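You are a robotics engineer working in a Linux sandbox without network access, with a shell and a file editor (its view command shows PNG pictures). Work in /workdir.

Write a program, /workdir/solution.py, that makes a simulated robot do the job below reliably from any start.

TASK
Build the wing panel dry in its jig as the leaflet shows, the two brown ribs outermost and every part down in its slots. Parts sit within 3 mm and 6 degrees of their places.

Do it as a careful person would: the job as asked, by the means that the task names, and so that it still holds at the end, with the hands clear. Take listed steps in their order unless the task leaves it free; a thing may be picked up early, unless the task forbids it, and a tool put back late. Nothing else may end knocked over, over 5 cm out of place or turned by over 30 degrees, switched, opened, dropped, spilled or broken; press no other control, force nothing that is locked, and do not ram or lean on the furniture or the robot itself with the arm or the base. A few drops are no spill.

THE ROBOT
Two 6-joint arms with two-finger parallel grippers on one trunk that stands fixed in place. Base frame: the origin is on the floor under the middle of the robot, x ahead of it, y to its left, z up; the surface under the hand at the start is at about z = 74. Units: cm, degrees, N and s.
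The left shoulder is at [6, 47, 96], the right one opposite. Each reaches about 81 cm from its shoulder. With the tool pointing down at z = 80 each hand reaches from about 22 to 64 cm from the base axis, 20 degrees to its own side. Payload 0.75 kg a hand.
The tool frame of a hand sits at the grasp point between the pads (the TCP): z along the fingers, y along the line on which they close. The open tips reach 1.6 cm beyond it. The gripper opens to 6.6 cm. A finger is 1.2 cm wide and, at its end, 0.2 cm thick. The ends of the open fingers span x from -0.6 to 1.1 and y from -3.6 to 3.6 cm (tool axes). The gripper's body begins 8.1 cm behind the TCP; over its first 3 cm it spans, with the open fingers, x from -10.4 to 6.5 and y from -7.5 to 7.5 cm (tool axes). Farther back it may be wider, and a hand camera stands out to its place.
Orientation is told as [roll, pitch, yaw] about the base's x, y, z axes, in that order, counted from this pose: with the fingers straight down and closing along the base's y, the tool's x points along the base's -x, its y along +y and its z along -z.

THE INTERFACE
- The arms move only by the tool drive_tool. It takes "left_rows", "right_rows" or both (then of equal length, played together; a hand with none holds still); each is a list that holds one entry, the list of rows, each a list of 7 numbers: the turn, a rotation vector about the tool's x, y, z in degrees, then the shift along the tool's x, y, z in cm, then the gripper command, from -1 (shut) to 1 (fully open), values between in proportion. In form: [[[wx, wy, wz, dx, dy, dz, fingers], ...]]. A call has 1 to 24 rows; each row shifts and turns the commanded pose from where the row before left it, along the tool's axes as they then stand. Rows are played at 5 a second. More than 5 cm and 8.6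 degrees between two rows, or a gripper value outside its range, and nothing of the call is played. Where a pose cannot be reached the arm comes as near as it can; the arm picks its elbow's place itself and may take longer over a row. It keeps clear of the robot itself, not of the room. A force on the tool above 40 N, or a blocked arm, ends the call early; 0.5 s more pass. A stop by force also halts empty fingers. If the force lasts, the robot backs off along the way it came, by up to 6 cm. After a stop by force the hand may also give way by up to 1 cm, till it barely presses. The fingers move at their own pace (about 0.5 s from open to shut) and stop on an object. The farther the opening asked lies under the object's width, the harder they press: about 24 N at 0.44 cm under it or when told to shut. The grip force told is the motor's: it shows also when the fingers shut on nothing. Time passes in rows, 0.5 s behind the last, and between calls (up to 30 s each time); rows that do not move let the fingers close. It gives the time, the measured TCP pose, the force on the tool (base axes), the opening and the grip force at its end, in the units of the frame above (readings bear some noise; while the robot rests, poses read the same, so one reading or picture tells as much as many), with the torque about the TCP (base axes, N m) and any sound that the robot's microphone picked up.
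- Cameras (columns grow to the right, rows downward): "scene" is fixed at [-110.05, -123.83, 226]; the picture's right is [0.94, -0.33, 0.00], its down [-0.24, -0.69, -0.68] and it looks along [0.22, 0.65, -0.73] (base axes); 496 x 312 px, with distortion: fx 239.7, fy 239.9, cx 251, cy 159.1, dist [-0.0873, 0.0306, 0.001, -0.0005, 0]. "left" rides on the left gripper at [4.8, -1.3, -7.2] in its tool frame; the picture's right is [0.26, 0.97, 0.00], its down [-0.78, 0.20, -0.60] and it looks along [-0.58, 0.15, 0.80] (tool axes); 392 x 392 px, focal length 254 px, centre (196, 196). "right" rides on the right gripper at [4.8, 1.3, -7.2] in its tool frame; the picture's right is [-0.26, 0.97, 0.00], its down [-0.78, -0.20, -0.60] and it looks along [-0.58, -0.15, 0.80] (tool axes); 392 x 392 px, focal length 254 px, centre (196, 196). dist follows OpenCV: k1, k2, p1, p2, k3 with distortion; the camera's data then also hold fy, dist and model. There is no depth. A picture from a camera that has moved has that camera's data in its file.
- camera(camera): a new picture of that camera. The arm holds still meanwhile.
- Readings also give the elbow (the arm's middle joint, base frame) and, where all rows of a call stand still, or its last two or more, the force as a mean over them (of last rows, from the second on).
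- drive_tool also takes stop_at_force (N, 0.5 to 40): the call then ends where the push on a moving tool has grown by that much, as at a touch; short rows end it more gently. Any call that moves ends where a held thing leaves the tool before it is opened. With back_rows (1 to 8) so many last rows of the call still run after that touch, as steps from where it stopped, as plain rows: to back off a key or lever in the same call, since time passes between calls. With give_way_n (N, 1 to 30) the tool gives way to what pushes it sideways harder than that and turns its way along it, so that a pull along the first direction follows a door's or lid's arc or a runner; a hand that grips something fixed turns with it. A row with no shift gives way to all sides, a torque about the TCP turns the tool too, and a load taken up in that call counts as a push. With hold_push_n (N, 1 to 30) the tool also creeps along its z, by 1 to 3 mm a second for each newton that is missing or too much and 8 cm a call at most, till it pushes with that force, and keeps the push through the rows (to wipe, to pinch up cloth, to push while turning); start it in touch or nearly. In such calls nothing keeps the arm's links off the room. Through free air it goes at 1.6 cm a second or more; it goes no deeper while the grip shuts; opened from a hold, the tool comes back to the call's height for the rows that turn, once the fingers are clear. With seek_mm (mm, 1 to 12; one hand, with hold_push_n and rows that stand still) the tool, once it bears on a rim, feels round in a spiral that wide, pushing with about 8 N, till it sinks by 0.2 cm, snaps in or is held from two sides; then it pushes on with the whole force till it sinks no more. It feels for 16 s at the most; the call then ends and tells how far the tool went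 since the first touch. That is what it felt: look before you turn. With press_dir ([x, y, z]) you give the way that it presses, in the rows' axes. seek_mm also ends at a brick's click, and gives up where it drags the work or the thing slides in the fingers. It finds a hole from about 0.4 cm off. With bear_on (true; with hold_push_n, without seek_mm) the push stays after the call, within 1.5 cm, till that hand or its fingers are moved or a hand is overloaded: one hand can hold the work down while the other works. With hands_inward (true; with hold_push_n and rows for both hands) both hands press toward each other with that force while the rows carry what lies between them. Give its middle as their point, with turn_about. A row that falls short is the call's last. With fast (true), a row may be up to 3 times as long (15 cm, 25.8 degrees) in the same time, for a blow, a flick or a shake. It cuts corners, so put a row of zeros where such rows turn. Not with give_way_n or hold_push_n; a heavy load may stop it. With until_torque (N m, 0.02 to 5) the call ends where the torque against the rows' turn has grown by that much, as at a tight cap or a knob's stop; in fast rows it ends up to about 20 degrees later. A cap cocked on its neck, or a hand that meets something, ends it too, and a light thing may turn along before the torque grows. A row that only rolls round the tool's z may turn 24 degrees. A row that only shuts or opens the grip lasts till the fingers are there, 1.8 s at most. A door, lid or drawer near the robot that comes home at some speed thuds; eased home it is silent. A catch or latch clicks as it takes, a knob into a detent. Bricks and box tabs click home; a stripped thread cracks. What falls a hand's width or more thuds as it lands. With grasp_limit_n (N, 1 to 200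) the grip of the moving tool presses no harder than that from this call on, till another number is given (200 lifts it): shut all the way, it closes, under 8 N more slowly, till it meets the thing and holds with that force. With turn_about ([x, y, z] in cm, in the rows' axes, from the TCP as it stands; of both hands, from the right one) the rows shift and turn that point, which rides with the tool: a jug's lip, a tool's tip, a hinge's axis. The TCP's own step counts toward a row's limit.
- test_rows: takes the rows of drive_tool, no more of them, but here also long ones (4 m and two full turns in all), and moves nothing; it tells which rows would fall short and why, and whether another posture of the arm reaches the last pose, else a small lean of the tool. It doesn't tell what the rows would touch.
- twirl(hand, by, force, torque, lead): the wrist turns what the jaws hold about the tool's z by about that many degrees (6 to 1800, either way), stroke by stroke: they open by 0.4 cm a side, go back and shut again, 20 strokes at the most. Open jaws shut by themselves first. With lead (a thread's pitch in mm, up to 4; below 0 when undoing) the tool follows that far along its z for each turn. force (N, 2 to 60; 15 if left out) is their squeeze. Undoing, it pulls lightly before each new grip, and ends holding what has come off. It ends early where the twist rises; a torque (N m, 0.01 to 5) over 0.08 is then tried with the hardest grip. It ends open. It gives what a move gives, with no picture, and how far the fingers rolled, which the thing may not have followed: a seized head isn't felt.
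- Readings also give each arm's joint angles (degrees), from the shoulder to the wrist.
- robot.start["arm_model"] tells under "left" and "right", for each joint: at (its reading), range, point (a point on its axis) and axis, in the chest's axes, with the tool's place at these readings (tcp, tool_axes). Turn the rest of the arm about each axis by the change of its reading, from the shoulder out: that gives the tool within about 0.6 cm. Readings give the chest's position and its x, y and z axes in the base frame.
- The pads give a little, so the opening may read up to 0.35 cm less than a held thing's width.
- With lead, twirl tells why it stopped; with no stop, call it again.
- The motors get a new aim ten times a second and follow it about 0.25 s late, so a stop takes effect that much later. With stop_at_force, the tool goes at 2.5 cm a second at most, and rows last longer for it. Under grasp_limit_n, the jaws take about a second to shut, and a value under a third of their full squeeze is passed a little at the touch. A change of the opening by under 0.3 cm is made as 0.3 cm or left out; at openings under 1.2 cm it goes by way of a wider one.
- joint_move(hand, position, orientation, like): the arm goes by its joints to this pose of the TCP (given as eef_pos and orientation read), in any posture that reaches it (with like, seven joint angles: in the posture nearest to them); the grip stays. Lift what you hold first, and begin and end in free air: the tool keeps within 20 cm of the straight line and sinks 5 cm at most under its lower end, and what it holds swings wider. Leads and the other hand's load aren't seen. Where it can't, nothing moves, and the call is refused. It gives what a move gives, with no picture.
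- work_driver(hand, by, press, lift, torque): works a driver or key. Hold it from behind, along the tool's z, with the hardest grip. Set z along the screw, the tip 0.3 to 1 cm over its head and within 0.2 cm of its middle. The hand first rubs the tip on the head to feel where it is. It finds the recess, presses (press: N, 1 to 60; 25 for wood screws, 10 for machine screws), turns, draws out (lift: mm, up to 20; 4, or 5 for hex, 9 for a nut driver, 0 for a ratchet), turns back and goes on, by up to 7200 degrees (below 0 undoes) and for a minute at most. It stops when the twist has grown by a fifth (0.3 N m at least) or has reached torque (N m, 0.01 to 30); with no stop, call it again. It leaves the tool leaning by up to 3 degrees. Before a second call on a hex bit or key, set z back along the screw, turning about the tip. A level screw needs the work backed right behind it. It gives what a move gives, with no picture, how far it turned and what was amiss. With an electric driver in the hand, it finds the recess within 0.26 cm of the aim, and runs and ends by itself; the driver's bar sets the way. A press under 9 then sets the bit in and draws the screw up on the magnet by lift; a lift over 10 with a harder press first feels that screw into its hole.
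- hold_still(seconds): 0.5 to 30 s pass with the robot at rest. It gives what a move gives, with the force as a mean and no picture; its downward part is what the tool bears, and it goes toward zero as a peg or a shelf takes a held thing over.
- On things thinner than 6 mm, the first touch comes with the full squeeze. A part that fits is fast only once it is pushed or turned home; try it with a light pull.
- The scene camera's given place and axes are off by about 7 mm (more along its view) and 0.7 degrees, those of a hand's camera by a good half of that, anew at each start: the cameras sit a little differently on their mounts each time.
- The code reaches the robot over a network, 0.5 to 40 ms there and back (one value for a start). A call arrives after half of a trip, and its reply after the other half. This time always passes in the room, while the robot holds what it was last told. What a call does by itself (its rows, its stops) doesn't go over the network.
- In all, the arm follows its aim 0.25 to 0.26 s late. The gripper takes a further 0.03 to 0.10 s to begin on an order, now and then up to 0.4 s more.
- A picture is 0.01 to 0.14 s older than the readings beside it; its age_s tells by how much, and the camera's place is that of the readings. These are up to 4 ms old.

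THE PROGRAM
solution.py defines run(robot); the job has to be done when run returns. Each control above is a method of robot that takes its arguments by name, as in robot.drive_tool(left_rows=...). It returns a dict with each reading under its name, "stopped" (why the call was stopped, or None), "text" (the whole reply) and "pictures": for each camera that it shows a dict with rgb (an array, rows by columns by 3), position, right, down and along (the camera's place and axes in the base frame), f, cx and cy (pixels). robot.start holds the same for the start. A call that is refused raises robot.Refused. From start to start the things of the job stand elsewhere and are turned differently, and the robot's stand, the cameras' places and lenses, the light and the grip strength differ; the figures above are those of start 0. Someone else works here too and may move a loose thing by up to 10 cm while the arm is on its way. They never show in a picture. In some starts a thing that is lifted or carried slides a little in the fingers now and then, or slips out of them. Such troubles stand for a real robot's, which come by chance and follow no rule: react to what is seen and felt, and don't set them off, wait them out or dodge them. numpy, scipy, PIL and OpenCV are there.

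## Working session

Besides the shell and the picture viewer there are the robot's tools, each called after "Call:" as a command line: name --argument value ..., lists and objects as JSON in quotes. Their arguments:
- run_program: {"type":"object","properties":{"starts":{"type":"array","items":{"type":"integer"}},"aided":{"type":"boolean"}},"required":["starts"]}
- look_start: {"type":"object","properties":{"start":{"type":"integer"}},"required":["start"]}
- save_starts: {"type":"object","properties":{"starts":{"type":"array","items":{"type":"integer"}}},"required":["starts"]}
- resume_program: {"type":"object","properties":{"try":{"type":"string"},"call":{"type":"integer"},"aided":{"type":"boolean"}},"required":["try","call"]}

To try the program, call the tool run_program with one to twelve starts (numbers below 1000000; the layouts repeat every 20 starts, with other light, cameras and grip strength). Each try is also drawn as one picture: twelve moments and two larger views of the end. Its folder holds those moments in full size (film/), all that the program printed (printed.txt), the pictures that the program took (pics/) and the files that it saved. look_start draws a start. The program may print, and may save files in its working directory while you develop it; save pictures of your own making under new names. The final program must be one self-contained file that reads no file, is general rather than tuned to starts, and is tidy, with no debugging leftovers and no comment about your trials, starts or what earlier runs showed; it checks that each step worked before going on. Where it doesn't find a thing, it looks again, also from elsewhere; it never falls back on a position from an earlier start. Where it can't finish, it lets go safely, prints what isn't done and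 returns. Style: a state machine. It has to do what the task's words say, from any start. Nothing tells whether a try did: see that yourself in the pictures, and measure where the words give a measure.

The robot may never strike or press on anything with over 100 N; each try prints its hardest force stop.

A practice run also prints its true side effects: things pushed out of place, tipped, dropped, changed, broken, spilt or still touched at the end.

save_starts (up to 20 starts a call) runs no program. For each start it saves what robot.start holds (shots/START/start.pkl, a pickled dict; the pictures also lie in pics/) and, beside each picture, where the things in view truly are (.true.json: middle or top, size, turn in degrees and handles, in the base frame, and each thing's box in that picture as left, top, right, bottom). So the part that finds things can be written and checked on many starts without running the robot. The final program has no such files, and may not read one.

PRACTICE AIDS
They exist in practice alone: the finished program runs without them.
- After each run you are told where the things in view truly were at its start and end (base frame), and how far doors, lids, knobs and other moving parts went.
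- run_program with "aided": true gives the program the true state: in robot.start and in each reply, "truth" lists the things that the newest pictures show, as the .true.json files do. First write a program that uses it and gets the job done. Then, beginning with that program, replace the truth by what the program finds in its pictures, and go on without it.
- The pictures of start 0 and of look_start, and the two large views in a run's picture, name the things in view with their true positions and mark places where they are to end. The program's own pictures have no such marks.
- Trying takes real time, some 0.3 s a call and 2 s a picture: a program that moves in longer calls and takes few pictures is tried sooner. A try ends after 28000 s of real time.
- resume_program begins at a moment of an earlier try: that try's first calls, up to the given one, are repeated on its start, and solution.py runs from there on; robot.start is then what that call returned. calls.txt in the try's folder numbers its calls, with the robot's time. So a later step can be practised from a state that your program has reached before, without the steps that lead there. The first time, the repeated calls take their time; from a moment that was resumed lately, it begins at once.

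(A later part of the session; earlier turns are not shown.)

```bash
cd /workdir; cat src/30_vision.py
```

```text
# ---------------------------------------------------------------- vision

SIZE, FOCAL, MIDDLE, NEAR = 392, 254.4, 195.5, 0.8
RAY = ((np.arange(SIZE) - MIDDLE) / FOCAL).astype(np.float32)
TONE_AXES = np.array([[1 / 3, 1 / 3, 1 / 3], [1.2, 0, -1.2], [-1, 2, -1]], np.float32).T
SHAPE_ERROR = 0.04
Fit = namedtuple("Fit", "pose score count covariance")


def project(points):
    return points[..., :2] / np.maximum(points[..., 2:], 1e-3) * FOCAL + MIDDLE


def tone(colours):
    """Brightness and two hues on a log scale, so that steps do not depend on the exposure."""
    return np.log(np.maximum(colours, 0) + 10) @ TONE_AXES


def shade(upness):
    return 0.47 + 0.53 * np.clip(upness, -0.3, 1)


def sample(image, pixels):
    grid = pixels.reshape(len(pixels), -1, 2).astype(np.float32)
    values = cv2.remap(image, grid, None, cv2.INTER_LINEAR, borderMode=cv2.BORDER_REPLICATE)
    return values.reshape(pixels.shape[:-1] + image.shape[2:])


def clip_near(corners):
    kept = []
    for a, b in zip(corners, np.roll(corners, -1, 0)):
        if a[2] >= NEAR:
            kept.append(a)
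        if (a[2] >= NEAR) != (b[2] >= NEAR):
            kept.append(a + (b - a) * (NEAR - a[2]) / (b[2] - a[2]))
    return np.array(kept)


def finger_mask(mount, opening, margin):
    """The pixels that the hand's own fingers may cover."""
    mask = np.zeros((SIZE, SIZE), np.uint8)
    for points in np.split(both_fingers(FINGER_POINTS, opening), 2):
        points = apply(inverse(mount), points[points[:, 2] > -5.6])
        hull = cv2.convexHull(np.round(project(points[points[:, 2] > NEAR])).astype(np.int32))
        cv2.fillPoly(mask, [hull], 1)
        cv2.polylines(mask, [hull], True, 1, 2 * margin + 1)
    return mask > 0


class Picture:
    def __init__(self, rgb, hand, joints, opening, calibration):
        self.rgb, self.intruders = np.asarray(rgb, np.float32), []
        self.hand, self.joints, self.opening, self.calibration = hand, joints, opening, calibration

    @property
    def camera(self):
        return self.calibration.camera(self.hand, self.joints)

    def hidden(self):
        margin = 5 if self.calibration.count(self.hand) > 3 else 16
        return finger_mask(self.calibration.mount(self.hand), self.opening, margin)


class Drawing:
    """What a picture would show of some shapes."""

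    def __init__(self, picture, items=()):
        self.picture, self.hidden = picture, picture.hidden()
        self.camera = picture.camera
        self.nearness = np.zeros((SIZE, SIZE), np.float32)
        self.face = np.zeros((SIZE, SIZE), np.int32)
        self.planes, self.colours, self.upness = [np.zeros(3)], [np.full(3, 110, np.float32)], [0.0]
        for shape, pose in items:
            self.draw(shape, pose)

    def with_shape(self, shape, pose):
        other = object.__new__(Drawing)
        other.picture, other.hidden, other.camera = self.picture, self.hidden, self.camera
        other.nearness, other.face = self.nearness.copy(), self.face.copy()
        other.planes, other.colours, other.upness = self.planes[:], self.colours[:], self.upness[:]
        other.draw(shape, pose)
        return other

    def draw(self, shape, pose):
        local = inverse(self.camera) @ pose
        vertices = apply(local, shape.vertices)
        normals = shape.normals @ local[:3, :3].T
        offsets = (normals * vertices[shape.anchors]).sum(1)
        upness = shape.normals @ pose[2, :3]
        colours = shape.colours * shade(upness)[:, None].astype(np.float32)
        for k in np.flatnonzero(offsets < -1e-6):
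            corners = vertices[shape.faces[k]]
            if corners[:, 2].min() < NEAR:
                corners = clip_near(corners)
                if len(corners) < 3:
                    continue
            pixels = project(corners)
            x0, y0 = np.maximum(np.floor(pixels.min(0)), 0).astype(int)
            x1, y1 = np.minimum(np.ceil(pixels.max(0)) + 1, SIZE).astype(int)
            if x1 <= x0 or y1 <= y0:
                continue
            cover = np.zeros((y1 - y0, x1 - x0), np.uint8)
            cv2.fillPoly(cover, [np.round((pixels - (x0, y0)) * 16).astype(np.int32)], 1, 8, 4)
            plane = (normals[k] / offsets[k]).astype(np.float32)
            nearness = np.minimum(plane[0] * RAY[x0:x1] + (plane[1] * RAY[y0:y1] + plane[2])[:, None],
                                  np.float32(1 / corners[:, 2].min()))
            window = np.s_[y0:y1, x0:x1]
            front = (cover > 0) & (nearness > self.nearness[window])
            self.nearness[window][front] = nearness[front]
            self.face[window][front] = len(self.planes)
            self.planes.append(plane)
            self.colours.append(colours[k])
            self.upness.append(upness[k])

    def image(self):
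        return np.array(self.colours)[self.face]

    def visible_edges(self, shape, pose):
        """Points on the shape's edges, if it were added: place, edge, normal, the step in tone
        across them, and by how much shadows and sheen may lower or raise that step."""
        points, edges, normals = edge_points(shape, inverse(self.camera) @ pose)
        if not len(points):
            return points, edges, normals, np.zeros((0, 3)), np.zeros((0, 2))
        drawing, pixels = self.with_shape(shape, pose), project(points)
        sides = pixels[:, None] + np.array([-1, 1])[:, None] * normals[:, None] * 1.2
        x, y = np.moveaxis(np.clip(np.round(sides).astype(int), 0, SIZE - 1), -1, 0)
        faces = drawing.face[y, x]
        own = faces >= len(self.planes)
        behind = ((np.array(drawing.planes)[faces] * points[:, None]).sum(2) - 1) * points[:, 2:]
        tones = tone(sample(cv2.GaussianBlur(drawing.image(), (0, 0), 0.7),
                            pixels[:, None] + np.array([-1.5, 1.5])[:, None] * normals[:, None]))
        steps = tones[:, 1] - tones[:, 0]
        keep = (own.any(1) & (behind < 0.06).any(1) & ~self.hidden[y, x].any(1)
                & (np.abs(pixels - MIDDLE) < MIDDLE - 4).all(1) & (norm(steps) > 0.12))
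        sideways = 1 - np.clip(np.array(drawing.upness)[faces], 0, 1)
        darker, brighter = 0.08 + np.maximum(0.45 * ~own, 0.15 * sideways), 0.08 + 0.4 * sideways
        slack = darker[:, ::-1] + brighter
        return points[keep], edges[keep], normals[keep], steps[keep], slack[keep]


def edge_points(shape, local, step=3.5):
    """Points at even pixel steps along the creases and outlines that lie within the picture."""
    vertices = apply(local, shape.vertices)
    facing = (shape.normals @ local[:3, :3].T * vertices[shape.anchors]).sum(1) < 0
    facing = facing[shape.edge_faces].sum(1)
    a, b = vertices[shape.edges[(facing == 1) | (facing == 2) & ~shape.gentle].T]
    first, last, slope = np.zeros(len(a)), np.ones(len(a)), MIDDLE / FOCAL
    for plane in ((0, 0, 1, -NEAR), (1, 0, slope, 0), (-1, 0, slope, 0),
                  (0, 1, slope, 0), (0, -1, slope, 0)):
        at_a, at_b = a @ plane[:3] + plane[3], b @ plane[:3] + plane[3]
        crossing = at_a / np.where(at_a == at_b, 1e-9, at_a - at_b)
        first = np.where(at_a < 0, np.maximum(first, np.where(at_b < 0, 2, crossing)), first)
        last = np.where(at_b < 0, np.minimum(last, crossing), last)
    a, b = a + first[:, None] * (b - a), a + last[:, None] * (b - a)
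    run = project(b) - project(a)
    length = np.where(last > first, norm(run), 0)
    counts = np.where(length > 1.8, np.maximum(1, (length - 1) // step), 0).astype(int)
    edge = np.repeat(np.arange(len(a)), counts)
    share = (np.arange(len(edge)) - (np.cumsum(counts) - counts)[edge] + 0.5) / counts[edge]
    a, b, run = a[edge], b[edge], run[edge] / length[edge, None]
    share = share * a[:, 2] / (share * a[:, 2] + (1 - share) * b[:, 2])
    return a + share[:, None] * (b - a), edge, run[:, ::-1] * [-1, 1]


def find_steps(rgb, pixels, normals, expected, slack, radius):
    """Looks across each edge for its step in tone. Gives, for each pixel of the way, how alike
    the step there is, and the offsets and likenesses of the three best steps."""
    line = pixels[:, None] + np.arange(-radius - 2.5, radius + 3)[:, None] * normals[:, None]
    along = (normals[:, ::-1] * [1, -1])[:, None]
    profile = sum(sample(rgb, line + side * along) for side in (-1.2, 0, 1.2)) / 3
    tones = tone(profile)
    steps = tones[:, 4:-1] - tones[:, 1:-4]
    wanted = np.repeat(expected[:, None], steps.shape[1], 1)
    wanted[..., 0] += np.clip(steps[..., 0] - wanted[..., 0], -slack[:, :1], slack[:, 1:])
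    likeness = 2 * (steps * wanted).sum(2) / ((steps ** 2 + wanted ** 2).sum(2) + 0.012)
    likeness = np.clip(likeness, 0, 1) ** 4
    slope = norm(profile[:, 2:-1] - profile[:, 1:-2] + 0.5 * (profile[:, 3:] - profile[:, :-3]))
    before, here, after = slope[:, :-2], slope[:, 1:-1], slope[:, 2:]
    peak = (here >= before) & (here > after)
    offsets = np.arange(-radius, radius + 1) + peak * 0.5 * (before - after) / np.minimum(
        before - 2 * here + after, -1e-6)
    best = np.argsort(-likeness * peak, 1)[:, :3]
    return (likeness, np.take_along_axis(offsets, best, 1),
            np.take_along_axis(likeness * peak, best, 1))


def measure_edges(shape, pose, backdrops, radius):
    """For all visible edge points: how many share their edge, pixels per cm, pixels per twist
    of the shape, and the steps found."""
    rows = []
    for backdrop in backdrops:
        points, edges, normals, *looks = backdrop.visible_edges(shape, pose)
        if len(points):
            to_shape = inverse(pose) @ backdrop.camera
            gradient = np.c_[normals, -(normals * points[:, :2]).sum(1) / points[:, 2]]
            gradient = gradient * FOCAL / points[:, 2:] @ to_shape[:3, :3].T
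            motion = np.c_[gradient, np.radians(np.cross(apply(to_shape, points), gradient))]
            rows.append((np.bincount(edges)[edges], FOCAL / points[:, 2], motion,
                         *find_steps(backdrop.picture.rgb, project(points), normals, *looks, radius)))
    return [np.concatenate(column) for column in zip(*rows)]


def best_jump(motion, likeness, covariance, radius):
    """The twist, drawn from the covariance, that brings most edges onto their steps."""
    likeness = cv2.dilate(likeness.astype(np.float32), np.ones((1, 3)))
    likeness = cv2.GaussianBlur(likeness, (9, 1), radius / 15)
    chosen = RANDOM.permutation(len(motion))[:400]
    root, best = np.linalg.cholesky(covariance), np.zeros(6)
    for scale in (0.9, 0.45, 0.2, 0.1):
        twists = np.r_[[best], best + scale * RANDOM.standard_normal((2500, 6)) @ root.T]
        moved = np.round(twists @ motion[chosen].T).astype(int)
        found = likeness[chosen, np.clip(moved + radius, 0, 2 * radius)] * (np.abs(moved) < radius)
        best = twists[found.mean(1).argmax()]
    return best


def fit(shape, guess, covariance, backdrops, radius=0):
    """Moves a shape from the guess onto the edges in the pictures. The covariance, in the
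    shape's axes, says how far it may be off; with a radius (pixels) it first searches that far."""
    pose, stiffness = guess, np.linalg.inv(covariance)
    if radius:
        edges = measure_edges(shape, pose, backdrops, radius)
        if edges:
            pose = pose @ from_twist(best_jump(edges[2], edges[3], covariance, radius))
    for reach, sharpness in ((10, 3.0), (5, 1.4), (4, 0.7), (4, 0.6))[radius == 0:]:
        edges = measure_edges(shape, pose, backdrops, reach)
        if not edges or len(edges[0]) < 8:
            return Fit(guess, 0.0, 0, covariance)
        sharing, scale, motion, _, offsets, likeness = edges
        twist, so_far = np.zeros(6), twist_between(guess, pose)
        for width in np.geomspace(max(sharpness, reach / 3), sharpness, 6):
            widths = np.maximum(width, SHAPE_ERROR * scale)[:, None]
            weights = likeness * np.exp(-0.5 * ((offsets - (motion @ twist)[:, None]) / widths) ** 2)
            total = weights.sum(1)
            trust = total / (total + 0.08) / (max(width, 1) ** 2 + sharing * (SHAPE_ERROR * scale) ** 2)
            aim = (weights * offsets).sum(1) / (total + 1e-9)
            information = motion.T @ (motion * trust[:, None])
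            twist = np.linalg.solve(information + stiffness,
                                    motion.T @ (trust * aim) - stiffness @ so_far)
        pose = pose @ from_twist(twist)
    return Fit(pose, weights.max(1).mean(), len(motion), np.linalg.inv(information + stiffness))


def misfit(difference):
    return np.minimum(((difference / np.float32([0.3, 0.13, 0.13])) ** 2).sum(-1), 9) / 9


def true_tones(backdrop):
    """The picture's tones without the camera's cast, and how ill the backdrop explains them."""
    seen = tone(cv2.GaussianBlur(backdrop.picture.rgb, (0, 0), 0.8))
    error = seen - tone(backdrop.image())
    usable = error[~backdrop.hidden & (backdrop.face > 0)][::23]
    trials = usable[RANDOM.integers(len(usable), size=200)]
    support = (1 - misfit(1.5 * (usable[None] - trials[:, None]))).sum(1)
    support *= np.exp(-0.5 * ((trials / [0.35, 0.2, 0.2]) ** 2).sum(1))
    cast = usable[misfit(usable - trials[support.argmax()]) < 0.3].mean(0)
    return seen - cast, misfit(error - cast)


def colour_gains(backdrop, colours, width):
    """For each colour, how much better than the backdrop it explains each pixel.
    Even areas much wider than width (pixels) count for nothing."""
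    seen, unexplained = true_tones(backdrop)
    gains = []
    for colour in colours:
        gain = (unexplained - misfit(seen - tone(colour))) * ~backdrop.hidden
        wide = cv2.morphologyEx(cv2.blur(gain, (3, 3)), cv2.MORPH_OPEN, np.ones((width, width)))
        gains.append(gain - np.maximum(wide, 0))
    return np.array(gains, np.float32)


def in_sight(backdrop, points):
    """The pixels of some points, and whether they lie within the picture and behind no shape."""
    seen = apply(inverse(backdrop.camera), points).astype(np.float32)
    pixels = project(seen)
    return pixels, ((np.abs(pixels - MIDDLE) < MIDDLE).all(-1) & (seen[..., 2] > NEAR)
                    & (sample(backdrop.nearness, pixels) * (seen[..., 2] - 0.6) < 1))


def surface_spots(shape, lying, count=120):
    """Points spread over the faces that show from above, with their normals and colours."""
    normals = shape.normals @ lying[:3, :3].T
    levels = np.round(np.clip(normals[:, 2], 0, 1) * 2) / 2
    palette, paint = np.unique(shape.colours * shade(levels)[:, None], axis=0, return_inverse=True)
    areas = shape.areas * (normals[:, 2] > -0.3)
    chance = areas * (1 + 2 * levels) / (np.bincount(paint, areas)[paint] + 1) ** 0.5
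    drawn = np.searchsorted(np.cumsum(chance) / chance.sum(), (np.arange(count) + 0.5) / count)
    spots = [(point, face) for face, number in zip(*np.unique(drawn, return_counts=True))
             for point in shape.scatter(face, number)]
    faces = [face for _, face in spots]
    used, paint = np.unique(paint[faces], return_inverse=True)
    return apply(lying, [point for point, _ in spots]), normals[faces], paint, palette[used]


class GainMaps:
    """How well the pictures bear out a colour at each cell of a level plane."""

    CELL, LEVEL, SIDES = 0.33, 0.4, 8

    def __init__(self, backdrops, palette, width, corner, cells):
        self.backdrops, self.corner, self.cells = backdrops, corner, cells
        self.gains = [colour_gains(b, palette, int(min(width * FOCAL / (b.camera[2, 3] - TABLE_Z), 301)))
                      for b in backdrops]
        self.planes, self.maps = {}, {}

    def plane(self, level):
        """For each picture: the gains at that level, and the directions toward its camera."""
        if level not in self.planes:
            x, y = np.meshgrid(*(self.corner[k] + self.CELL * np.arange(self.cells[k]) for k in (0, 1)),
                               indexing="ij")
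            points = np.stack([x, y, np.full_like(x, TABLE_Z + level * self.LEVEL)], -1)
            views, cover = [], 0.7
            for backdrop, gains in zip(self.backdrops, self.gains):
                pixels, free = in_sight(backdrop, points)
                toward = backdrop.camera[:3, 3] - points
                toward *= (free / norm(toward))[..., None]
                cover += toward[..., 2] * sample(np.float32(~backdrop.hidden), pixels)
                views.append(([sample(gain, pixels) for gain in gains], toward))
            self.planes[level] = [(gains, np.float32(toward / cover[..., None]))
                                  for gains, toward in views]
        return self.planes[level]

    def of(self, colour, height, normal):
        side = round(np.arctan2(normal[1], normal[0]) * self.SIDES / 2 / np.pi) % self.SIDES
        key = colour, round((height - TABLE_Z) / self.LEVEL), side if normal[2] < 0.5 else None
        if key not in self.maps:
            facing = [0, 0, 1] if key[2] is None else turn("z", 360 * side / self.SIDES)[:3, 0]
            self.maps[key] = sum(gains[colour] * np.maximum(toward @ np.float32(facing), 0)
                                 for gains, toward in self.plane(key[1]))
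        return self.maps[key]


def search(shape, lying, backdrops, heights, area, count=6, width=9.0):
    """The likeliest poses of a shape by its colours, out of all places in the area (two corners)
    and all headings. It lies as the frame lying says, at one of the heights."""
    points, normals, paint, palette = surface_spots(shape, lying)
    reach, cell = norm(points[:, :2]).max(), GainMaps.CELL
    corner, border = np.array(area[0], float), int(reach / cell) + 2
    cells = np.ceil((area[1] - corner) / cell).astype(int)
    maps = GainMaps(backdrops, palette, width, corner - border * cell, cells + 2 * border)
    scores, places = [], []
    for yaw in np.linspace(0, 360, 2 * int(reach * 4.5), endpoint=False):
        turned = turn("z", yaw)
        steps = np.round(apply(turned, points)[:, :2] / cell).astype(int) + border
        for height in heights:
            total = np.zeros(cells, np.float32)
            for (i, j), z, normal, colour in zip(steps, points[:, 2], apply(turned, normals), paint):
                total += maps.of(colour, height + z, normal)[i:i + cells[0], j:j + cells[1]]
            i, j = np.nonzero((total >= cv2.dilate(total, np.ones((7, 7)))) & (total > 0))
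            best = np.argsort(-total[i, j])[:count]
            scores += list(total[i, j][best])
            places += [shift(*(corner + cell * np.array([i[k], j[k]])), height) @ turned @ lying
                       for k in best]
    kept = []
    for k in np.argsort(scores)[::-1]:
        ends = apply(places[k], [shape.low, shape.high])
        apart = [norm(ends - apply(other, [shape.low, shape.high])).max() for other in kept]
        if min(apart, default=9) > 1.6 and sum(distance < 4 for distance in apart) < 2:
            kept.append(places[k])
        if len(kept) == count:
            break
    return kept
```

```bash
cd /workdir; cat src/40_arms.py src/50_room.py
```

```text
# ---------------------------------------------------------------- arms

FULL_OPENING, TIP = 6.6, 1.6


class Interrupted(Exception):
    """A move did not run to its end."""


def frame_to_reading(tool):
    angles = Rotation.from_matrix((tool @ DOWN)[:3, :3]).as_euler("xyz", degrees=True)
    return tool[:3, 3].tolist(), angles.tolist()


def reading_to_frame(position, orientation):
    tool = shift(*position)
    tool[:3, :3] = Rotation.from_euler("xyz", orientation, degrees=True).as_matrix()
    return tool @ DOWN


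def weight_torques(hand, joints):
    """What the arm's own weight asks of each joint, in units of its full stretch."""
    nearby = joints + 0.5 * np.r_[np.eye(6), -np.eye(6)]
    heights = apply(forward(hand, nearby), [[0, 0, -WRIST_TO_TCP], [-1, 0, -11]])[..., 2]
    energy = heights @ [1, 1.2] + 0.8 * UPPER_ARM * np.cos(np.radians(nearby[:, 1] + ELBOW_OFFSET))
    return np.degrees(energy[:6] - energy[6:]) / 100


class Arm:
    """Moves one arm by its joints, and leads each joint by what its load and friction take."""

    SOFTNESS = np.array([0, 0.94, 0.92, 4.8, 2.0, 5.0])
    FRICTION = np.array([0.3, 0.12, 0.2, 0.15, 0.12, 0.3])
    LOAD_FRICTION = np.array([0, 0.48, 0.28, 0, 0, 0])
    STILL = np.array([0.03, 0.06, 0.06, 0.08, 0.08, 0.1])

    def __init__(self, robot, hand, calibration):
        self.robot, self.hand, self.calibration = robot, hand, calibration
        self.trim = np.zeros((2, 6))
        self.opening = FULL_OPENING
        self.read(robot.start)
        self.command, self.in_step = self.joints, False

    @property
    def tool(self):
        return self.calibration.tool(self.hand, self.joints)

    def solve(self, tools):
        return self.calibration.joints(self.hand, tools)

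    def read(self, reply):
        self.joints = backward(self.hand, reading_to_frame(reply[self.hand + "_eef_pos"],
                                                           reply[self.hand + "_orientation"]))
        self.width = reply[self.hand + "_width"]

    def picture(self):
        rgb = self.robot.camera(camera=self.hand)["pictures"][self.hand]["rgb"]
        return Picture(rgb, self.hand, self.joints, self.width, self.calibration)

    def call(self, control, **arguments):
        """Runs a move. Where it ends early, the robot's commanded pose is no longer known."""
        try:
            reply = control(**arguments)
        except self.robot.Refused as refusal:
            raise Interrupted(str(refusal)) from refusal
        self.read(reply)
        if reply["stopped"] or "out of reach" in reply["text"]:
            self.command, self.in_step = self.joints, False
            raise Interrupted(reply["stopped"] or "a pose was out of reach")

    def jump(self, joints):
        """Lets the robot find its own way through free air, which also fixes its commanded pose."""
        position, orientation = frame_to_reading(forward(self.hand, joints))
        self.call(self.robot.joint_move, hand=self.hand, position=position, orientation=orientation,
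                  like=np.insert(joints, 2, 0).tolist())
        self.command, self.in_step = joints, True

    def send(self, commands):
        """Plays joint commands, one a row."""
        for first in range(0, len(commands), 24):
            batch = commands[first:first + 24]
            frames = forward(self.hand, np.r_[[self.command], batch])
            grip = float(np.clip(2 * self.opening / FULL_OPENING - 1, -1, 1))
            rows = [[*step[3:], *step[:3], grip]
                    for step in twist_between(frames[:-1], frames[1:]).tolist()]
            self.call(self.robot.drive_tool, **{self.hand + "_rows": [rows]})
            self.command = batch[-1]

    def lead(self, joints):
        """How far each command must lie from its joint to turn it backward, and forward."""
        load = weight_torques(self.hand, joints)
        friction = self.FRICTION + self.LOAD_FRICTION * np.abs(load)
        return self.SOFTNESS * load + [-friction, friction] + self.trim

    def glide(self, goals, touching=False):
        """Goes through these joint angles, one a row. Free moves teach it the friction."""
        commands, at, way = [], self.joints, np.zeros(6)
        for goal in goals:
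            moving = np.abs(goal - at) > self.STILL
            way, at = np.where(moving, np.sign(goal - at), way), np.where(moving, goal, at)
            back, forth = self.lead(goal)
            commands.append(np.where(way, goal, at) + (back + forth + way * (forth - back)) / 2)
        self.send(commands)
        if not touching:
            lesson = 0.25 * np.clip(goals[-1] - self.joints, -0.4, 0.4)
            self.trim = np.clip(0.97 * self.trim + lesson * [way < 0, way > 0], -0.6, 0.6)

    def follow(self, path, pace=2.6, touching=False):
        """Follows a dense joint path at up to pace cm a row, starting and ending gently."""
        frames = forward(self.hand, path)
        steps = twist_between(frames[:-1], frames[1:])
        effort = np.max([norm(steps[:, :3]), norm(steps[:, 3:]) / 2.3,
                         np.abs(np.diff(path, axis=0)).max(1) / 3], 0)
        length = np.r_[0, np.cumsum(effort + 1e-6)]
        rows = int(length[-1] / pace) + 2
        speed = np.minimum(np.minimum(np.arange(rows), np.arange(rows)[::-1]) * 0.35 + 0.3, 1)
        marks = np.cumsum(speed) * length[-1] / speed.sum()
        if speed.sum() * pace < length[-1]:
            speed = np.insert(speed, rows // 2, [1, 1])
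            marks = np.cumsum(speed) * length[-1] / speed.sum()
        self.glide(np.stack([np.interp(marks, length, angles) for angles in path.T], 1), touching)

    def line(self, *tools, pace=1.2, touching=False):
        """Moves the tool in straight lines through these frames."""
        frames = [self.tool[None]]
        for tool in tools:
            start = frames[-1][-1]
            frames.append(start @ from_twist(np.linspace(0, 1, 13)[1:, None] * twist_between(start, tool)))
        path = self.solve(np.concatenate(frames))
        if (joint_room(path) < -9).any():
            raise Interrupted("a straight move leaves the arm's reach")
        self.follow(path, pace, touching)

    def miss(self, tool, points):
        """How far points that ride with the tool lie from where they would be at that frame."""
        return apply(self.tool, points) - apply(tool, points)

    def settle(self, tool, points, tolerance, tries=5):
        """Corrects the tool until the points lie within the tolerance of their places, seen from
        above. The shoulder, which sticks the most, stays as it is if the height allows."""
        for _ in range(tries):
            if norm(self.miss(tool, points) * [1, 1, 0.25]).max() <= tolerance:
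                break
            goals = self.solve(shift(z=np.linspace(-0.15, 0.25, 17)) @ tool)
            self.glide([goals[np.abs(goals[:, 1] - self.joints[1]).argmin()]])

    def slack(self):
        """The command at which no joint pushes either way."""
        return self.joints + self.lead(self.joints).mean(0)

    def grip(self, opening):
        slack = self.slack()
        self.send([slack])
        self.opening = opening
        self.send([slack] * 2)


# ---------------------------------------------------------------- free room

class Relief:
    """The height of everything on the table, for keeping clear of it."""

    CELL, CORNER, CELLS = 0.2, np.array([0.0, -100.0]), (500, 950)
    ROBOT_FRONT, ROBOT_TOP = 19.0, 96.0

    def __init__(self, items, leaflet, clutter):
        self.exact = np.full(self.CELLS, TABLE_Z, np.float32)
        tops = []
        for shape, pose in items:
            vertices = apply(pose, shape.vertices)
            tops += [vertices[shape.faces[k]] for k in np.flatnonzero(shape.normals @ pose[2, :3] > 0.1)]
        for corners in sorted(tops, key=lambda corners: corners[:, 2].max()):
            cells = (corners[:, 1::-1] - self.CORNER[::-1]) / self.CELL
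            cv2.fillPoly(self.exact, [np.round(cells * 16).astype(np.int32)],
                         float(corners[:, 2].max()), 8, 4)
        x, y = self.centres()
        local = inverse(leaflet)
        behind, across = (local[k, 0] * x + local[k, 1] * y + local[k, 3] for k in (0, 1))
        slope = SHAPES["leaflet"].high[2] / SHAPES["leaflet"].high[0]
        board = np.minimum(behind * slope, SHAPES["leaflet"].high[2]) * (np.abs(across) < 30)
        self.exact = np.maximum(self.exact, TABLE_Z + board).astype(np.float32)
        self.exact[(x < self.ROBOT_FRONT) & (np.abs(y) < 58)] = self.ROBOT_TOP
        self.near, self.wide = self.grown(0.2), self.grown(0.8)
        self.roomy = np.maximum(self.grown(1.6), TABLE_Z + clutter)

    @classmethod
    def centres(cls):
        return (cls.CORNER[0] + cls.CELL * np.arange(cls.CELLS[0])[:, None],
                cls.CORNER[1] + cls.CELL * np.arange(cls.CELLS[1]))

    def grown(self, radius):
        size = 2 * round(radius / self.CELL) + 1
        return cv2.dilate(self.exact, cv2.getStructuringElement(cv2.MORPH_ELLIPSE, (size, size)))

    def under(self, heights, points):
        cells = np.round((points[..., :2] - self.CORNER) / self.CELL).astype(int)
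        return heights[np.clip(cells[..., 0], 0, self.CELLS[0] - 1),
                       np.clip(cells[..., 1], 0, self.CELLS[1] - 1)]

    def gap(self, heights, frames, points):
        points = apply(frames, points)
        return (points[..., 2] - self.under(heights, points)).min(-1)

    def grasp_gaps(self, tools, openings):
        """The room under a hand at work: as it is, and were its fingers a little off."""
        fingers = both_fingers(FINGER_POINTS, openings)
        body = self.gap(self.wide, tools, BODY_POINTS) - 0.5
        return np.minimum(body, [self.gap(heights, tools, fingers) for heights in (self.exact, self.near)])

    def travel_gap(self, tools, points):
        return self.gap(self.roomy, tools, points)


def hand_points(opening):
    return np.r_[both_fingers(FINGER_POINTS[::4], opening), BODY_POINTS]


def arm_points(arm, joints):
    """Points on the hand and along the forearm."""
    tool = arm.calibration.tool(arm.hand, joints)
    elbow = apply(shoulder(arm.hand) @ turn("z", -SIDE[arm.hand] * joints[0])
                  @ turn("y", joints[1] + ELBOW_OFFSET), [0, 0, UPPER_ARM])
    return np.r_[apply(tool, hand_points(arm.opening)),
                 np.linspace(apply(tool, [0, 0, -WRIST_TO_TCP]), elbow, 10)]


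def distance_to(obstacle, tools, points):
    """The least distance from points that ride with each tool frame to the obstacle's points."""
    return cKDTree(obstacle).query(apply(tools, points), distance_upper_bound=20)[0].min(-1)


def route(arm, start, goal, relief, points, obstacle):
    """A dense joint path that keeps the points, which ride with the tool, clear of everything."""
    share = np.linspace(0, 1, 41)
    direct = arm.calibration.tool(arm.hand, start + share[:, None] * (goal - start))
    wrists = apply(direct, [0, 0, -WRIST_TO_TCP])
    inward = (shoulder(arm.hand)[:3, 3] - wrists) * [1, 1, 0]
    inward /= norm(inward)[:, None]
    attitudes = [direct]
    swing = heading(direct[-1]) - heading(direct[0])
    for angle in (swing, swing - 360 * np.sign(swing)):
        rest = twist_between(direct[0], turn("z", -angle) @ direct[-1]) * [0, 0, 0, 1, 1, 1]
        attitudes.append(turn("z", share * angle) @ direct[0] @ from_twist(share[:, None] * rest))
    bump = np.sin(np.pi * share)[:, None] ** 0.6
    room = min(0, joint_room(start), joint_room(goal)) - 2
    ends = relief.travel_gap(direct[[0, -1]], points) - 0.1
    needed = np.minimum(np.minimum(ends[0] + 8 * share, ends[1] + 8 * (1 - share)), 1.5)
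    apart = min(5, distance_to(obstacle, direct[[0, -1]], points).min() - 0.5)
    for lift, pull in ((0, 0), (3, 0), (3, 4), (7, 2), (7, 9), (13, 5), (13, 14), (22, 14), (7, -7)):
        for attitude in attitudes[::-1]:
            tools = attitude.copy()
            tools[:, :3, 3] = wrists + bump * (lift * np.array([0, 0, 1]) + pull * inward)
            tools = tools @ shift(z=WRIST_TO_TCP)
            path = arm.solve(tools)
            if (joint_room(path).min() > room and np.abs(np.diff(path, axis=0)).max() < 15
                    and (relief.travel_gap(tools, points) > needed).all()
                    and distance_to(obstacle, tools, points).min() > apart):
                return path
    return None


def viewpoints(arm, points, distances, relief, obstacle, count=4000):
    """Random joint angles that aim the hand's camera at the points, and how well each shows
    each point: not at all, or the better the nearer and steeper."""
    uniform = RANDOM.uniform
    mount = arm.calibration.mount(arm.hand)
    tools = (turn("z", uniform(-180, 180, count)) @ turn("y", 55 * uniform(0, 1, count) ** 0.6)
             @ turn("z", uniform(-180, 180, count)) @ DOWN)
    ray = np.c_[uniform(-0.2, 0.2, count), uniform(-0.5, 0.1, count), np.ones(count)]
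    aim = apply(mount, ray * (uniform(*distances, count) / norm(ray))[:, None])
    share = uniform(0, 1, (count, 1)) ** 0.5
    targets = share * RANDOM.choice(points, count) + (1 - share) * points.mean(0)
    tools[:, :3, 3] = targets - np.einsum("nij,nj->ni", tools[:, :3, :3], aim)
    joints = arm.solve(tools)
    usable = (joint_room(joints) > 4) & (np.abs(joints[:, 3]) < 80)
    usable[usable] = relief.travel_gap(tools[usable], hand_points(FULL_OPENING)) > 1.5
    usable[usable] = distance_to(obstacle, tools[usable], hand_points(FULL_OPENING)) > 7
    cameras = tools[usable] @ mount
    seen = apply(inverse(cameras), points)
    pixels = np.round(project(seen)).astype(int)
    x, y = np.moveaxis(np.clip(pixels, 0, SIZE - 1), -1, 0)
    shown = (np.abs(pixels - MIDDLE) < MIDDLE - 10).all(-1) & ~finger_mask(mount, FULL_OPENING, 8)[y, x]
    rays = (cameras[:, None, :3, 3] - points) / norm(seen)[..., None]
    sight = points[:, None] + rays[:, :, None] * np.arange(2.5, 20, 3)[:, None]
    shown &= cKDTree(obstacle).query(sight, distance_upper_bound=2)[0].min(-1) > 1.9
    steepness = (cameras[:, 2, 3:] - points[:, 2]) / norm(seen)
    return joints[usable], (shown * np.minimum(1, steepness / 0.75) ** 2
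                            * np.minimum(1, np.mean(distances) / norm(seen)) ** 2)
```

```bash
cd /workdir; cat src/60_bench.py src/70_plan.py
```

```text
# ---------------------------------------------------------------- the bench

KIT = {"spar holder": 1, "rib holder": 1, "strip holder": 1, "trailing edge": 1, "leading edge": 1,
       "main spar": 1, "rear spar": 1, "carbon tube": 1, "stringer": 1, "foam rib": 5,
       "end rib": 2, "servo mount": 2}
SLOTS = {"spar holder": [(("main spar", "rear spar"), shift(2, 0, 0.58)),
                         (("rear spar", "main spar"), shift(-2, 0, 0.58))],
         "rib holder": [(("foam rib", "end rib"), shift(0, 3.5 * k, 0.58)) for k in range(-3, 4)],
         "strip holder": [(("carbon tube",), shift(8.2, 0, 1.4)), (("stringer",), shift(4.2, 0, 1.4)),
                          (("leading edge",), shift(-0.55, 0, 1.4)),
                          (("trailing edge",), shift(-6.8, 0, 1.4))]}
HALF_TURN = turn("z", 180)
SURE = 0.3


class Thing:
    def __init__(self, kind, pose):
        self.kind, self.shape, self.pose = kind, SHAPES[kind], pose
        self.length = norm(self.shape.high - self.shape.low)
        self.seat, self.examined = None, self.length < 20

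    @property
    def middle(self):
        return apply(self.pose, self.shape.centre)


def filled(holder):
    """A holder as one shape with the parts that it is made for."""
    shape = Shape().include(SHAPES[holder], np.eye(4))
    for kinds, slot in SLOTS[holder]:
        if kinds[0] != "trailing edge":
            shape.include(SHAPES[kinds[0]], slot)
    return shape.finish()


def showing(backdrops, shape, pose, count=3):
    """The backdrops that show the most of a shape."""
    points = apply(pose, shape.outline(2.0))

    def worth(backdrop):
        seen = apply(inverse(backdrop.camera), points)
        x, y = np.round(project(seen)).astype(int).T
        inside = (x >= 0) & (x < SIZE) & (y >= 0) & (y < SIZE)
        return (~backdrop.hidden[y[inside], x[inside]] / norm(seen[inside])).sum()

    return [b for b in sorted(backdrops, key=worth, reverse=True)[:count] if worth(b) > 0]


def strength(result):
    return (result.score - 0.2) * result.count ** 0.5


def is_sure(result):
    return result.score > SURE and result.count > 30


def best_fit(shape, guesses, doubt, backdrops, radius):
    results = [fit(shape, guess, doubt, showing(backdrops, shape, guess), radius) for guess in guesses]
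    return max(results, key=strength, default=Fit(None, 0, 0, None))


class Bench:
    """What is known of the things on the table."""

    LEAFLET_X = 11.0

    def __init__(self, calibration):
        self.calibration, self.things = calibration, []
        self.bare, self.clutter = np.zeros(Relief.CELLS, np.float32), 3.5

    def area(self):
        """The part of the table, around the jig, where the kit may be."""
        x, y = self.calibration.jig()[:2, 3]
        return np.array([(24, y - 54), (x + 18, y + 52)])

    def items(self, *left_out):
        items = [(SHAPES["jig"], self.calibration.jig())] if self.calibration.sightings else []
        return items + [(thing.shape, thing.pose) for thing in self.things if thing not in left_out]

    def relief(self, *left_out):
        jig = self.calibration.jig() if self.calibration.sightings else shift(50, -8, TABLE_Z)
        return Relief(self.items(*left_out), jig @ shift(self.LEAFLET_X), self.clutter)

    def backdrops(self, pictures, *left_out):
        items = [TABLE] + self.items(*left_out)
        return [Drawing(picture, items + picture.intruders) for picture in pictures]

    def on_jig(self, points):
        local = apply(inverse(self.calibration.jig()), points)
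        return (np.abs(local[..., :2]) < SHAPES["jig"].high[:2]).all(-1)

    def missing(self, kind):
        return KIT[kind] - sum(thing.kind == kind for thing in self.things)

    def free_slots(self, part):
        """The poses, either way round, that a part would have in its empty places in the holders."""
        poses = [holder.pose @ slot for holder in self.things
                 for kinds, slot in SLOTS.get(holder.kind, ()) if part.kind == kinds[0]]
        poses = [pose for pose in poses if all(norm(thing.middle - apply(pose, part.shape.centre)) > 2.5
                                               for thing in self.things
                                               if thing is not part and thing.kind not in SLOTS)]
        return np.reshape([(pose, pose @ HALF_TURN) for pose in poses], (-1, 4, 4))

    def find_jig(self, picture):
        """Searches one picture for the jig, with a camera that is still off by some degrees."""
        shape, backdrops, doubt = SHAPES["jig"], self.backdrops([picture]), spread(1.5, 1.5, 1, 3, 3, 3)
        guesses = search(shape, np.eye(4), backdrops, [TABLE_Z], ((38, -40), (68, 30)), 16, 36)
        best = best_fit(shape, [g for g in guesses if abs(heading(g)) < 45][:6], doubt, backdrops, 30)
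        if best.count:
            best = best_fit(shape, best.pose @ shift(y=np.arange(-10, 11, 5)), doubt, backdrops, 20)
        if best.score < SURE or best.count < 200:
            return False
        self.calibration.guess_jig(best.pose)
        self.calibration.learn(picture.hand, picture.joints, inverse(picture.camera) @ best.pose,
                               best.covariance)
        return True

    def learn_from(self, picture):
        """Improves the calibration by the jig in a picture; tells whether that showed it."""
        calibration = self.calibration
        backdrops = [Drawing(picture, [TABLE] + self.items()[1:] + picture.intruders)]
        doubt = calibration.doubt(picture.hand, picture.joints)
        radius = 40 if calibration.count(picture.hand) < 3 else 16
        best = Fit(None, 0, 0, None)
        for widening in (1, 2, 4)[:3 if radius == 40 else 1]:
            best = max(best, fit(SHAPES["jig"], calibration.jig(), doubt * widening + spread(*[0.2] * 6),
                                 backdrops, radius), key=strength)
            if best.score > 0.5:
                break
        if best.score < SURE or best.count < 150:
            return False
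        best = fit(SHAPES["jig"], best.pose, spread(2, 2, 2, 5, 5, 5), backdrops)
        calibration.learn(picture.hand, picture.joints, inverse(picture.camera) @ best.pose,
                          best.covariance)
        return True

    def review(self, pictures, area):
        """Checks the loose things against new pictures, and searches the area for missing ones."""
        for thing in [thing for thing in self.things if thing.seat is None]:
            result = best_fit(thing.shape, [thing.pose], spread(0.2, 0.2, 0.1, 0.5, 0.5, 0.5),
                              self.backdrops(pictures, thing), 0)
            if result.count > 60 and result.score < SURE:
                self.things.remove(thing)
        for kind in KIT:
            find = self.find_holder if kind in SLOTS else self.find_part
            while self.missing(kind) and find(kind, pictures, area):
                pass
        self.map_bare_table(pictures)

    def add(self, kind, result):
        """Takes a match as a new thing, if it is a sure one and no other thing is in its place."""
        thing = Thing(kind, result.pose)
        if not is_sure(result) or any(norm(other.middle - thing.middle) < 1.0 for other in self.things
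                                      if (other.kind in SLOTS) == (kind in SLOTS)):
            return None
        self.things.append(thing)
        return thing

    def find_holder(self, kind, pictures, area):
        backdrops, doubt = self.backdrops(pictures), spread(0.4, 0.6, 0.05, 0.1, 0.1, 2)
        for shape in (filled(kind), SHAPES[kind]):
            guesses = search(shape, np.eye(4), backdrops, [TABLE_Z], area, 4)
            result = best_fit(shape, guesses, doubt, backdrops, 12)
            if result.score < 0.7 * SURE:
                continue
            pitch = 5 if kind == "spar holder" else 3.5
            result = best_fit(shape, result.pose @ shift(y=[-pitch, 0, pitch]), doubt, backdrops, 8)
            holder = Thing(kind, result.pose)
            self.things.append(holder)
            parts = self.find_in_slots(holder, pictures)
            self.things.remove(holder)
            result = best_fit(holder.shape, [holder.pose], doubt / 9, self.backdrops(pictures), 0)
            if self.add(kind, result._replace(score=result.score + 0.05 * len(parts))):
                return True
        return False

    def find_in_slots(self, holder, pictures):
        """Finds out which part, if any, stands in each place where a holder is meant to have one."""
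        slots = [(kinds, Thing(kinds[0], holder.pose @ slot)) for kinds, slot in SLOTS[holder.kind]]
        slots = [(kinds, stand_in) for kinds, stand_in in slots
                 if all(norm(thing.middle - stand_in.middle) > 1 for thing in self.things
                        if thing is not holder)]
        self.things += [stand_in for _, stand_in in slots]
        doubt, parts = spread(0.1, 0.1, 0.05, 0.3, 0.3, 0.3), []
        for kinds, stand_in in slots:
            self.things.remove(stand_in)
            backdrops = showing(self.backdrops(pictures), stand_in.shape, stand_in.pose)
            guesses = [stand_in.pose, stand_in.pose @ HALF_TURN]
            results = {kind: best_fit(SHAPES[kind], guesses, doubt, backdrops, 0) for kind in kinds}
            kind = max(kinds, key=lambda kind: strength(results[kind]))
            if results[kind].count and sum(part.kind == kind for part in parts) < KIT[kind]:
                parts += filter(None, [self.add(kind, results[kind])])
        return parts

    def match(self, kind, backdrops, area, hints=()):
        """The best match of a part within an area, whichever way round it stands."""
        shape = SHAPES[kind]
        doubt = spread(0.4, 0.8, 0.4, 2, 8, 60 / norm(shape.high - shape.low))
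        guesses = search(shape, np.eye(4), backdrops, TABLE_Z + np.array([0, 0.6, 1.4]), area, 6, 6.0)
        result = best_fit(shape, [*hints, *guesses], doubt, backdrops, 12)
        if not result.count:
            return result
        unrolled = result.pose @ turn("y", np.degrees(np.arcsin(result.pose[2, 0])))
        results = [best_fit(shape, [guess], doubt, backdrops, 12)
                   for guess in (unrolled, unrolled @ HALF_TURN)]
        return max([result, *results],
                   key=lambda result: strength(result) * result.pose[2, 2] ** 4 if result.count else 0)

    def find_part(self, kind, pictures, area):
        result = self.match(kind, self.backdrops(pictures), area)
        return result.count and self.add(kind, result)

    def map_bare_table(self, pictures):
        """Marks where the pictures show nothing but the table top."""
        x, y = Relief.centres()
        points = np.stack(np.broadcast_arrays(x, y, TABLE_Z), -1)
        votes = np.zeros(Relief.CELLS, np.float32)
        for backdrop in self.backdrops(pictures):
            pixels, free = in_sight(backdrop, points)
            vote = np.float32(0.5 - true_tones(backdrop)[1]) * ~backdrop.hidden * (backdrop.face == 1)
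            votes += free * sample(vote, pixels)
        self.bare = np.where(votes == 0, self.bare, votes)


# ---------------------------------------------------------------- planning

def seats(x, ys, z=0.0):
    return [shift(x, y, RAIL_Z + z) for y in ys]


# The leaflet's steps: which part goes where in the jig, and its way in, as
# points (toward the tail, above the seat) at which the hand is brought to rest.
Step = namedtuple("Step", "kind seats way_in")
STEPS = [Step("main spar", seats(MAIN_X, [0]), [(0, 1.8), (0, 0.9)]),
         Step("rear spar", seats(REAR_X, [0]), [(0, 1.8), (0, 0.9)]),
         Step("end rib", seats(-0.97, STATIONS[[0, -1]]), [(0, 3.15), (0, 1.7), (0, 0.7)]),
         Step("foam rib", seats(-0.97, STATIONS[1:-1]), [(0, 3.15), (0, 1.7), (0, 0.7)]),
         Step("servo mount", seats(-0.25, [-7.5, 7.5]), [(0.15, 3.3), (0.12, 2.1), (0, 1.3)]),
         Step("carbon tube", seats(-6.09, [0], 1.66), [(0, 1.35)]),
         Step("stringer", seats(1.47, [0], 1.57), [(0, 1.1)]),
         Step("leading edge", seats(-8.6, [0]), [(-0.15, 2.6), (-0.08, 1.45), (0, 0.7)]),
         Step("trailing edge", seats(7.63, [0]), [(0.12, 1.55), (0.03, 0.95)])]
REVERSIBLE = ("main spar", "rear spar", "carbon tube", "stringer")
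BAYS = STATIONS[:-1] + 2.5
Grasps = namedtuple("Grasps", "frames widths costs")


def pinches(across, width, spots, cost=0.0):
    """Grasps that close along the y of the frame across, with the fingertips at (x, z) spots."""
    along, height, lean, flip = np.array([(*spot, lean, flip) for spot in spots
                                          for lean in (0, -12, 12, -24, 24, -33, 33, -42, 42)
                                          for flip in (0, 180)]).T
    frames = (across @ shift(along, 0, height + 0.4 * np.abs(np.sin(np.radians(lean))))
              @ turn("y", lean) @ turn("z", flip) @ DOWN @ shift(-0.36, 0, -TIP))
    return Grasps(frames, np.full(len(lean), width), cost + (lean / 40) ** 2 + (along / 9) ** 2)


def joined(*families):
    return Grasps(*map(np.concatenate, zip(*families)))


def strip_pinches(width, height, base=np.eye(4), cost=0.0):
    return pinches(base @ turn("z", 90), width,
                   [(y + aside, height) for y in BAYS for aside in (0, -1.2, 1.2)], cost)


RIB_GRASPS = joined(pinches(np.eye(4), 0.6, [(1.35, 1.0), (-1.9, 1.0)]),
                    pinches(np.eye(4), 0.6, [(1.35, 1.6), (-1.9, 1.7)], 0.5))
GRASPS = {"main spar": strip_pinches(0.5, 1.3), "rear spar": strip_pinches(0.5, 0.55),
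          "end rib": RIB_GRASPS, "foam rib": RIB_GRASPS,
          "servo mount": joined(pinches(np.eye(4), 1.2, [(-1.0, 1.1)]),
                                pinches(np.eye(4), 1.2, [(-1.0, 1.6), (-0.5, 1.6)], 0.5),
                                pinches(shift(-1.0) @ turn("z", 90), 2.34, [(0, 1.3)], 0.5)),
          "carbon tube": strip_pinches(1.0, 0.15), "stringer": strip_pinches(0.6, 0.05),
          "leading edge": strip_pinches(1.8, 0.55),
          "trailing edge": joined(strip_pinches(3.8, 0.0), *(
              strip_pinches(3.8, -0.1, shift(1.9) @ turn("y", -roll) @ shift(-1.85), roll / 8)
              for roll in (8, 15)))}
PICK_PLAY, PUT_PLAY, HOVER = 1.1, 0.2, 4.0


def effort(arm, tools, openings, relief):
    """How hard it is to work with the hand at these frames; infinite where it cannot."""
    cost = np.full(tools.shape[:-2], np.inf)
    joints = arm.solve(tools)
    usable = joint_room(joints) > 0
    joints, tools = joints[usable], tools[usable]
    openings = np.broadcast_to(openings, cost.shape)[usable]
    above = arm.solve(shift(z=HOVER) @ tools)
    room = np.minimum(joint_room(joints), joint_room(above))
    gap, margin = np.concatenate([relief.grasp_gaps(tools[k:k + 2000], openings[k:k + 2000])
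                                  for k in range(0, len(tools) + 1, 2000)], 1)
    cost[usable] = np.where((room > 0) & (gap > -0.1) & (np.abs(above - joints).max(1) < 35),
                            2 * np.exp(-np.abs(room) / 6) + (joints[:, 3] / 90) ** 2
                            + np.clip(0.3 - margin, 0, 1) * 2, np.inf)
    return cost


def resting_places(thing, relief, bare):
    """Poses between the two arms in which a part would stand on a flat, free surface."""
    x, y, yaw = np.meshgrid(np.arange(26, 50, 1.0), np.arange(-30, 31, 2.0), np.arange(0, 360, 15))
    poses = shift(x.ravel(), y.ravel()) @ turn("z", yaw.ravel())
    low, high = thing.shape.low[:2] - 0.5, thing.shape.high[:2] + 0.5
    x, y = np.meshgrid(*(np.linspace(a, b, int(b - a) + 2) for a, b in zip(low, high)))
    footprint = apply(poses, np.c_[x.ravel(), y.ravel(), np.zeros(x.size)])
    heights = relief.under(relief.wide, footprint).max(1)
    under = relief.under(relief.exact, footprint)
    firm = np.where(heights > TABLE_Z + 0.01, (under > heights[:, None] - 0.01).all(1),
                    (relief.under(bare, footprint) > 0).all(1))
    poses[:, 2, 3] = heights
    poses = poses[firm & (heights < TABLE_Z + PLATE_Z + 0.01)]
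    return poses[RANDOM.permutation(len(poses))[:500]]


class Plan:
    """The cheapest way of a part to one of the free seats, if need be by way of a resting place."""

    REGRASP, EASY = 5.0, 7.0

    def __init__(self, thing, free_seats, arms, bench, variety):
        self.thing, self.arms, self.bench, self.relief = thing, arms, bench, bench.relief(thing)
        self.grasps = GRASPS[thing.kind]
        self.costs = self.grasps.costs + RANDOM.uniform(0, variety, len(self.grasps.costs))
        self.seats, self.targets, self.ahead = [], np.zeros((0, 4, 4)), np.zeros(0)
        for seat in free_seats:
            for way in (np.eye(4), HALF_TURN)[:1 + (thing.kind in REVERSIBLE)]:
                for roll in (0, 7, 14, 21, 28)[:5 if thing.kind == "trailing edge" else 1]:
                    self.offer([bench.calibration.jig() @ seat @ tipped(roll) @ way], [roll / 3], seat)
        sunk = TABLE_Z - apply(thing.pose, thing.shape.vertices)[:, 2].min()
        picking = self.efforts(shift(z=[max(0, sunk)]) @ thing.pose, PICK_PLAY)[:, 0]
        self.holding = (self.efforts(self.targets, PUT_PLAY) + self.ahead[:, None]).min(1)
        if (picking + self.holding).min() > self.EASY:
            self.offer_resting_places()
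        total = picking + self.holding
        hand, k = np.unravel_index(total.argmin(), total.shape)
        self.cost, self.arm = total[hand, k], arms[hand]
        self.grasp, self.width = self.grasps.frames[k], self.grasps.widths[k]

    def efforts(self, poses, play):
        """The cost of each arm, pose and grasp."""
        return np.array([effort(arm, poses[:, None] @ self.grasps.frames, self.grasps.widths + play,
                                self.relief) for arm in self.arms]) + self.costs / 2

    def offer(self, targets, ahead, seat):
        self.targets, self.ahead = np.r_[self.targets, targets], np.r_[self.ahead, ahead]
        self.seats += [seat] * len(targets)

    def offer_resting_places(self):
        places = np.concatenate([resting_places(self.thing, self.relief, self.bench.bare),
                                 self.bench.free_slots(self.thing)])
        resting = self.efforts(places, PICK_PLAY)
        for _ in range(2):
            ahead = (resting + self.holding[:, None]).min((0, 2), initial=np.inf) + self.REGRASP
            self.holding = np.minimum(self.holding, (resting + ahead[:, None]).min(1, initial=np.inf))
        self.offer(places, np.minimum(ahead, 1000), None)
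        self.offer(shift(z=0.8) @ places, np.minimum(ahead, 1000) + 1000, None)

    def destination(self, grasp, seating):
        """Where best to put the part, held like this: its pose, and its seat if it is one."""
        for _ in range(2):
            total = effort(self.arm, self.targets @ grasp, self.width + PUT_PLAY, self.relief) + self.ahead
            total[[seat is not None and not seating for seat in self.seats]] = np.inf
            k = total.argmin()
            if np.isfinite(total[k]):
                return self.targets[k], self.seats[k]
            self.offer_resting_places()
        raise Interrupted("no place to put the part")


def tipped(roll):
    """A trailing edge with its thin side raised, which lets the hand reach farther."""
    corner = SHAPES["trailing edge"].low[0]
    return shift(corner + roll / 47) @ turn("y", -roll) @ shift(-corner) if roll else np.eye(4)
```

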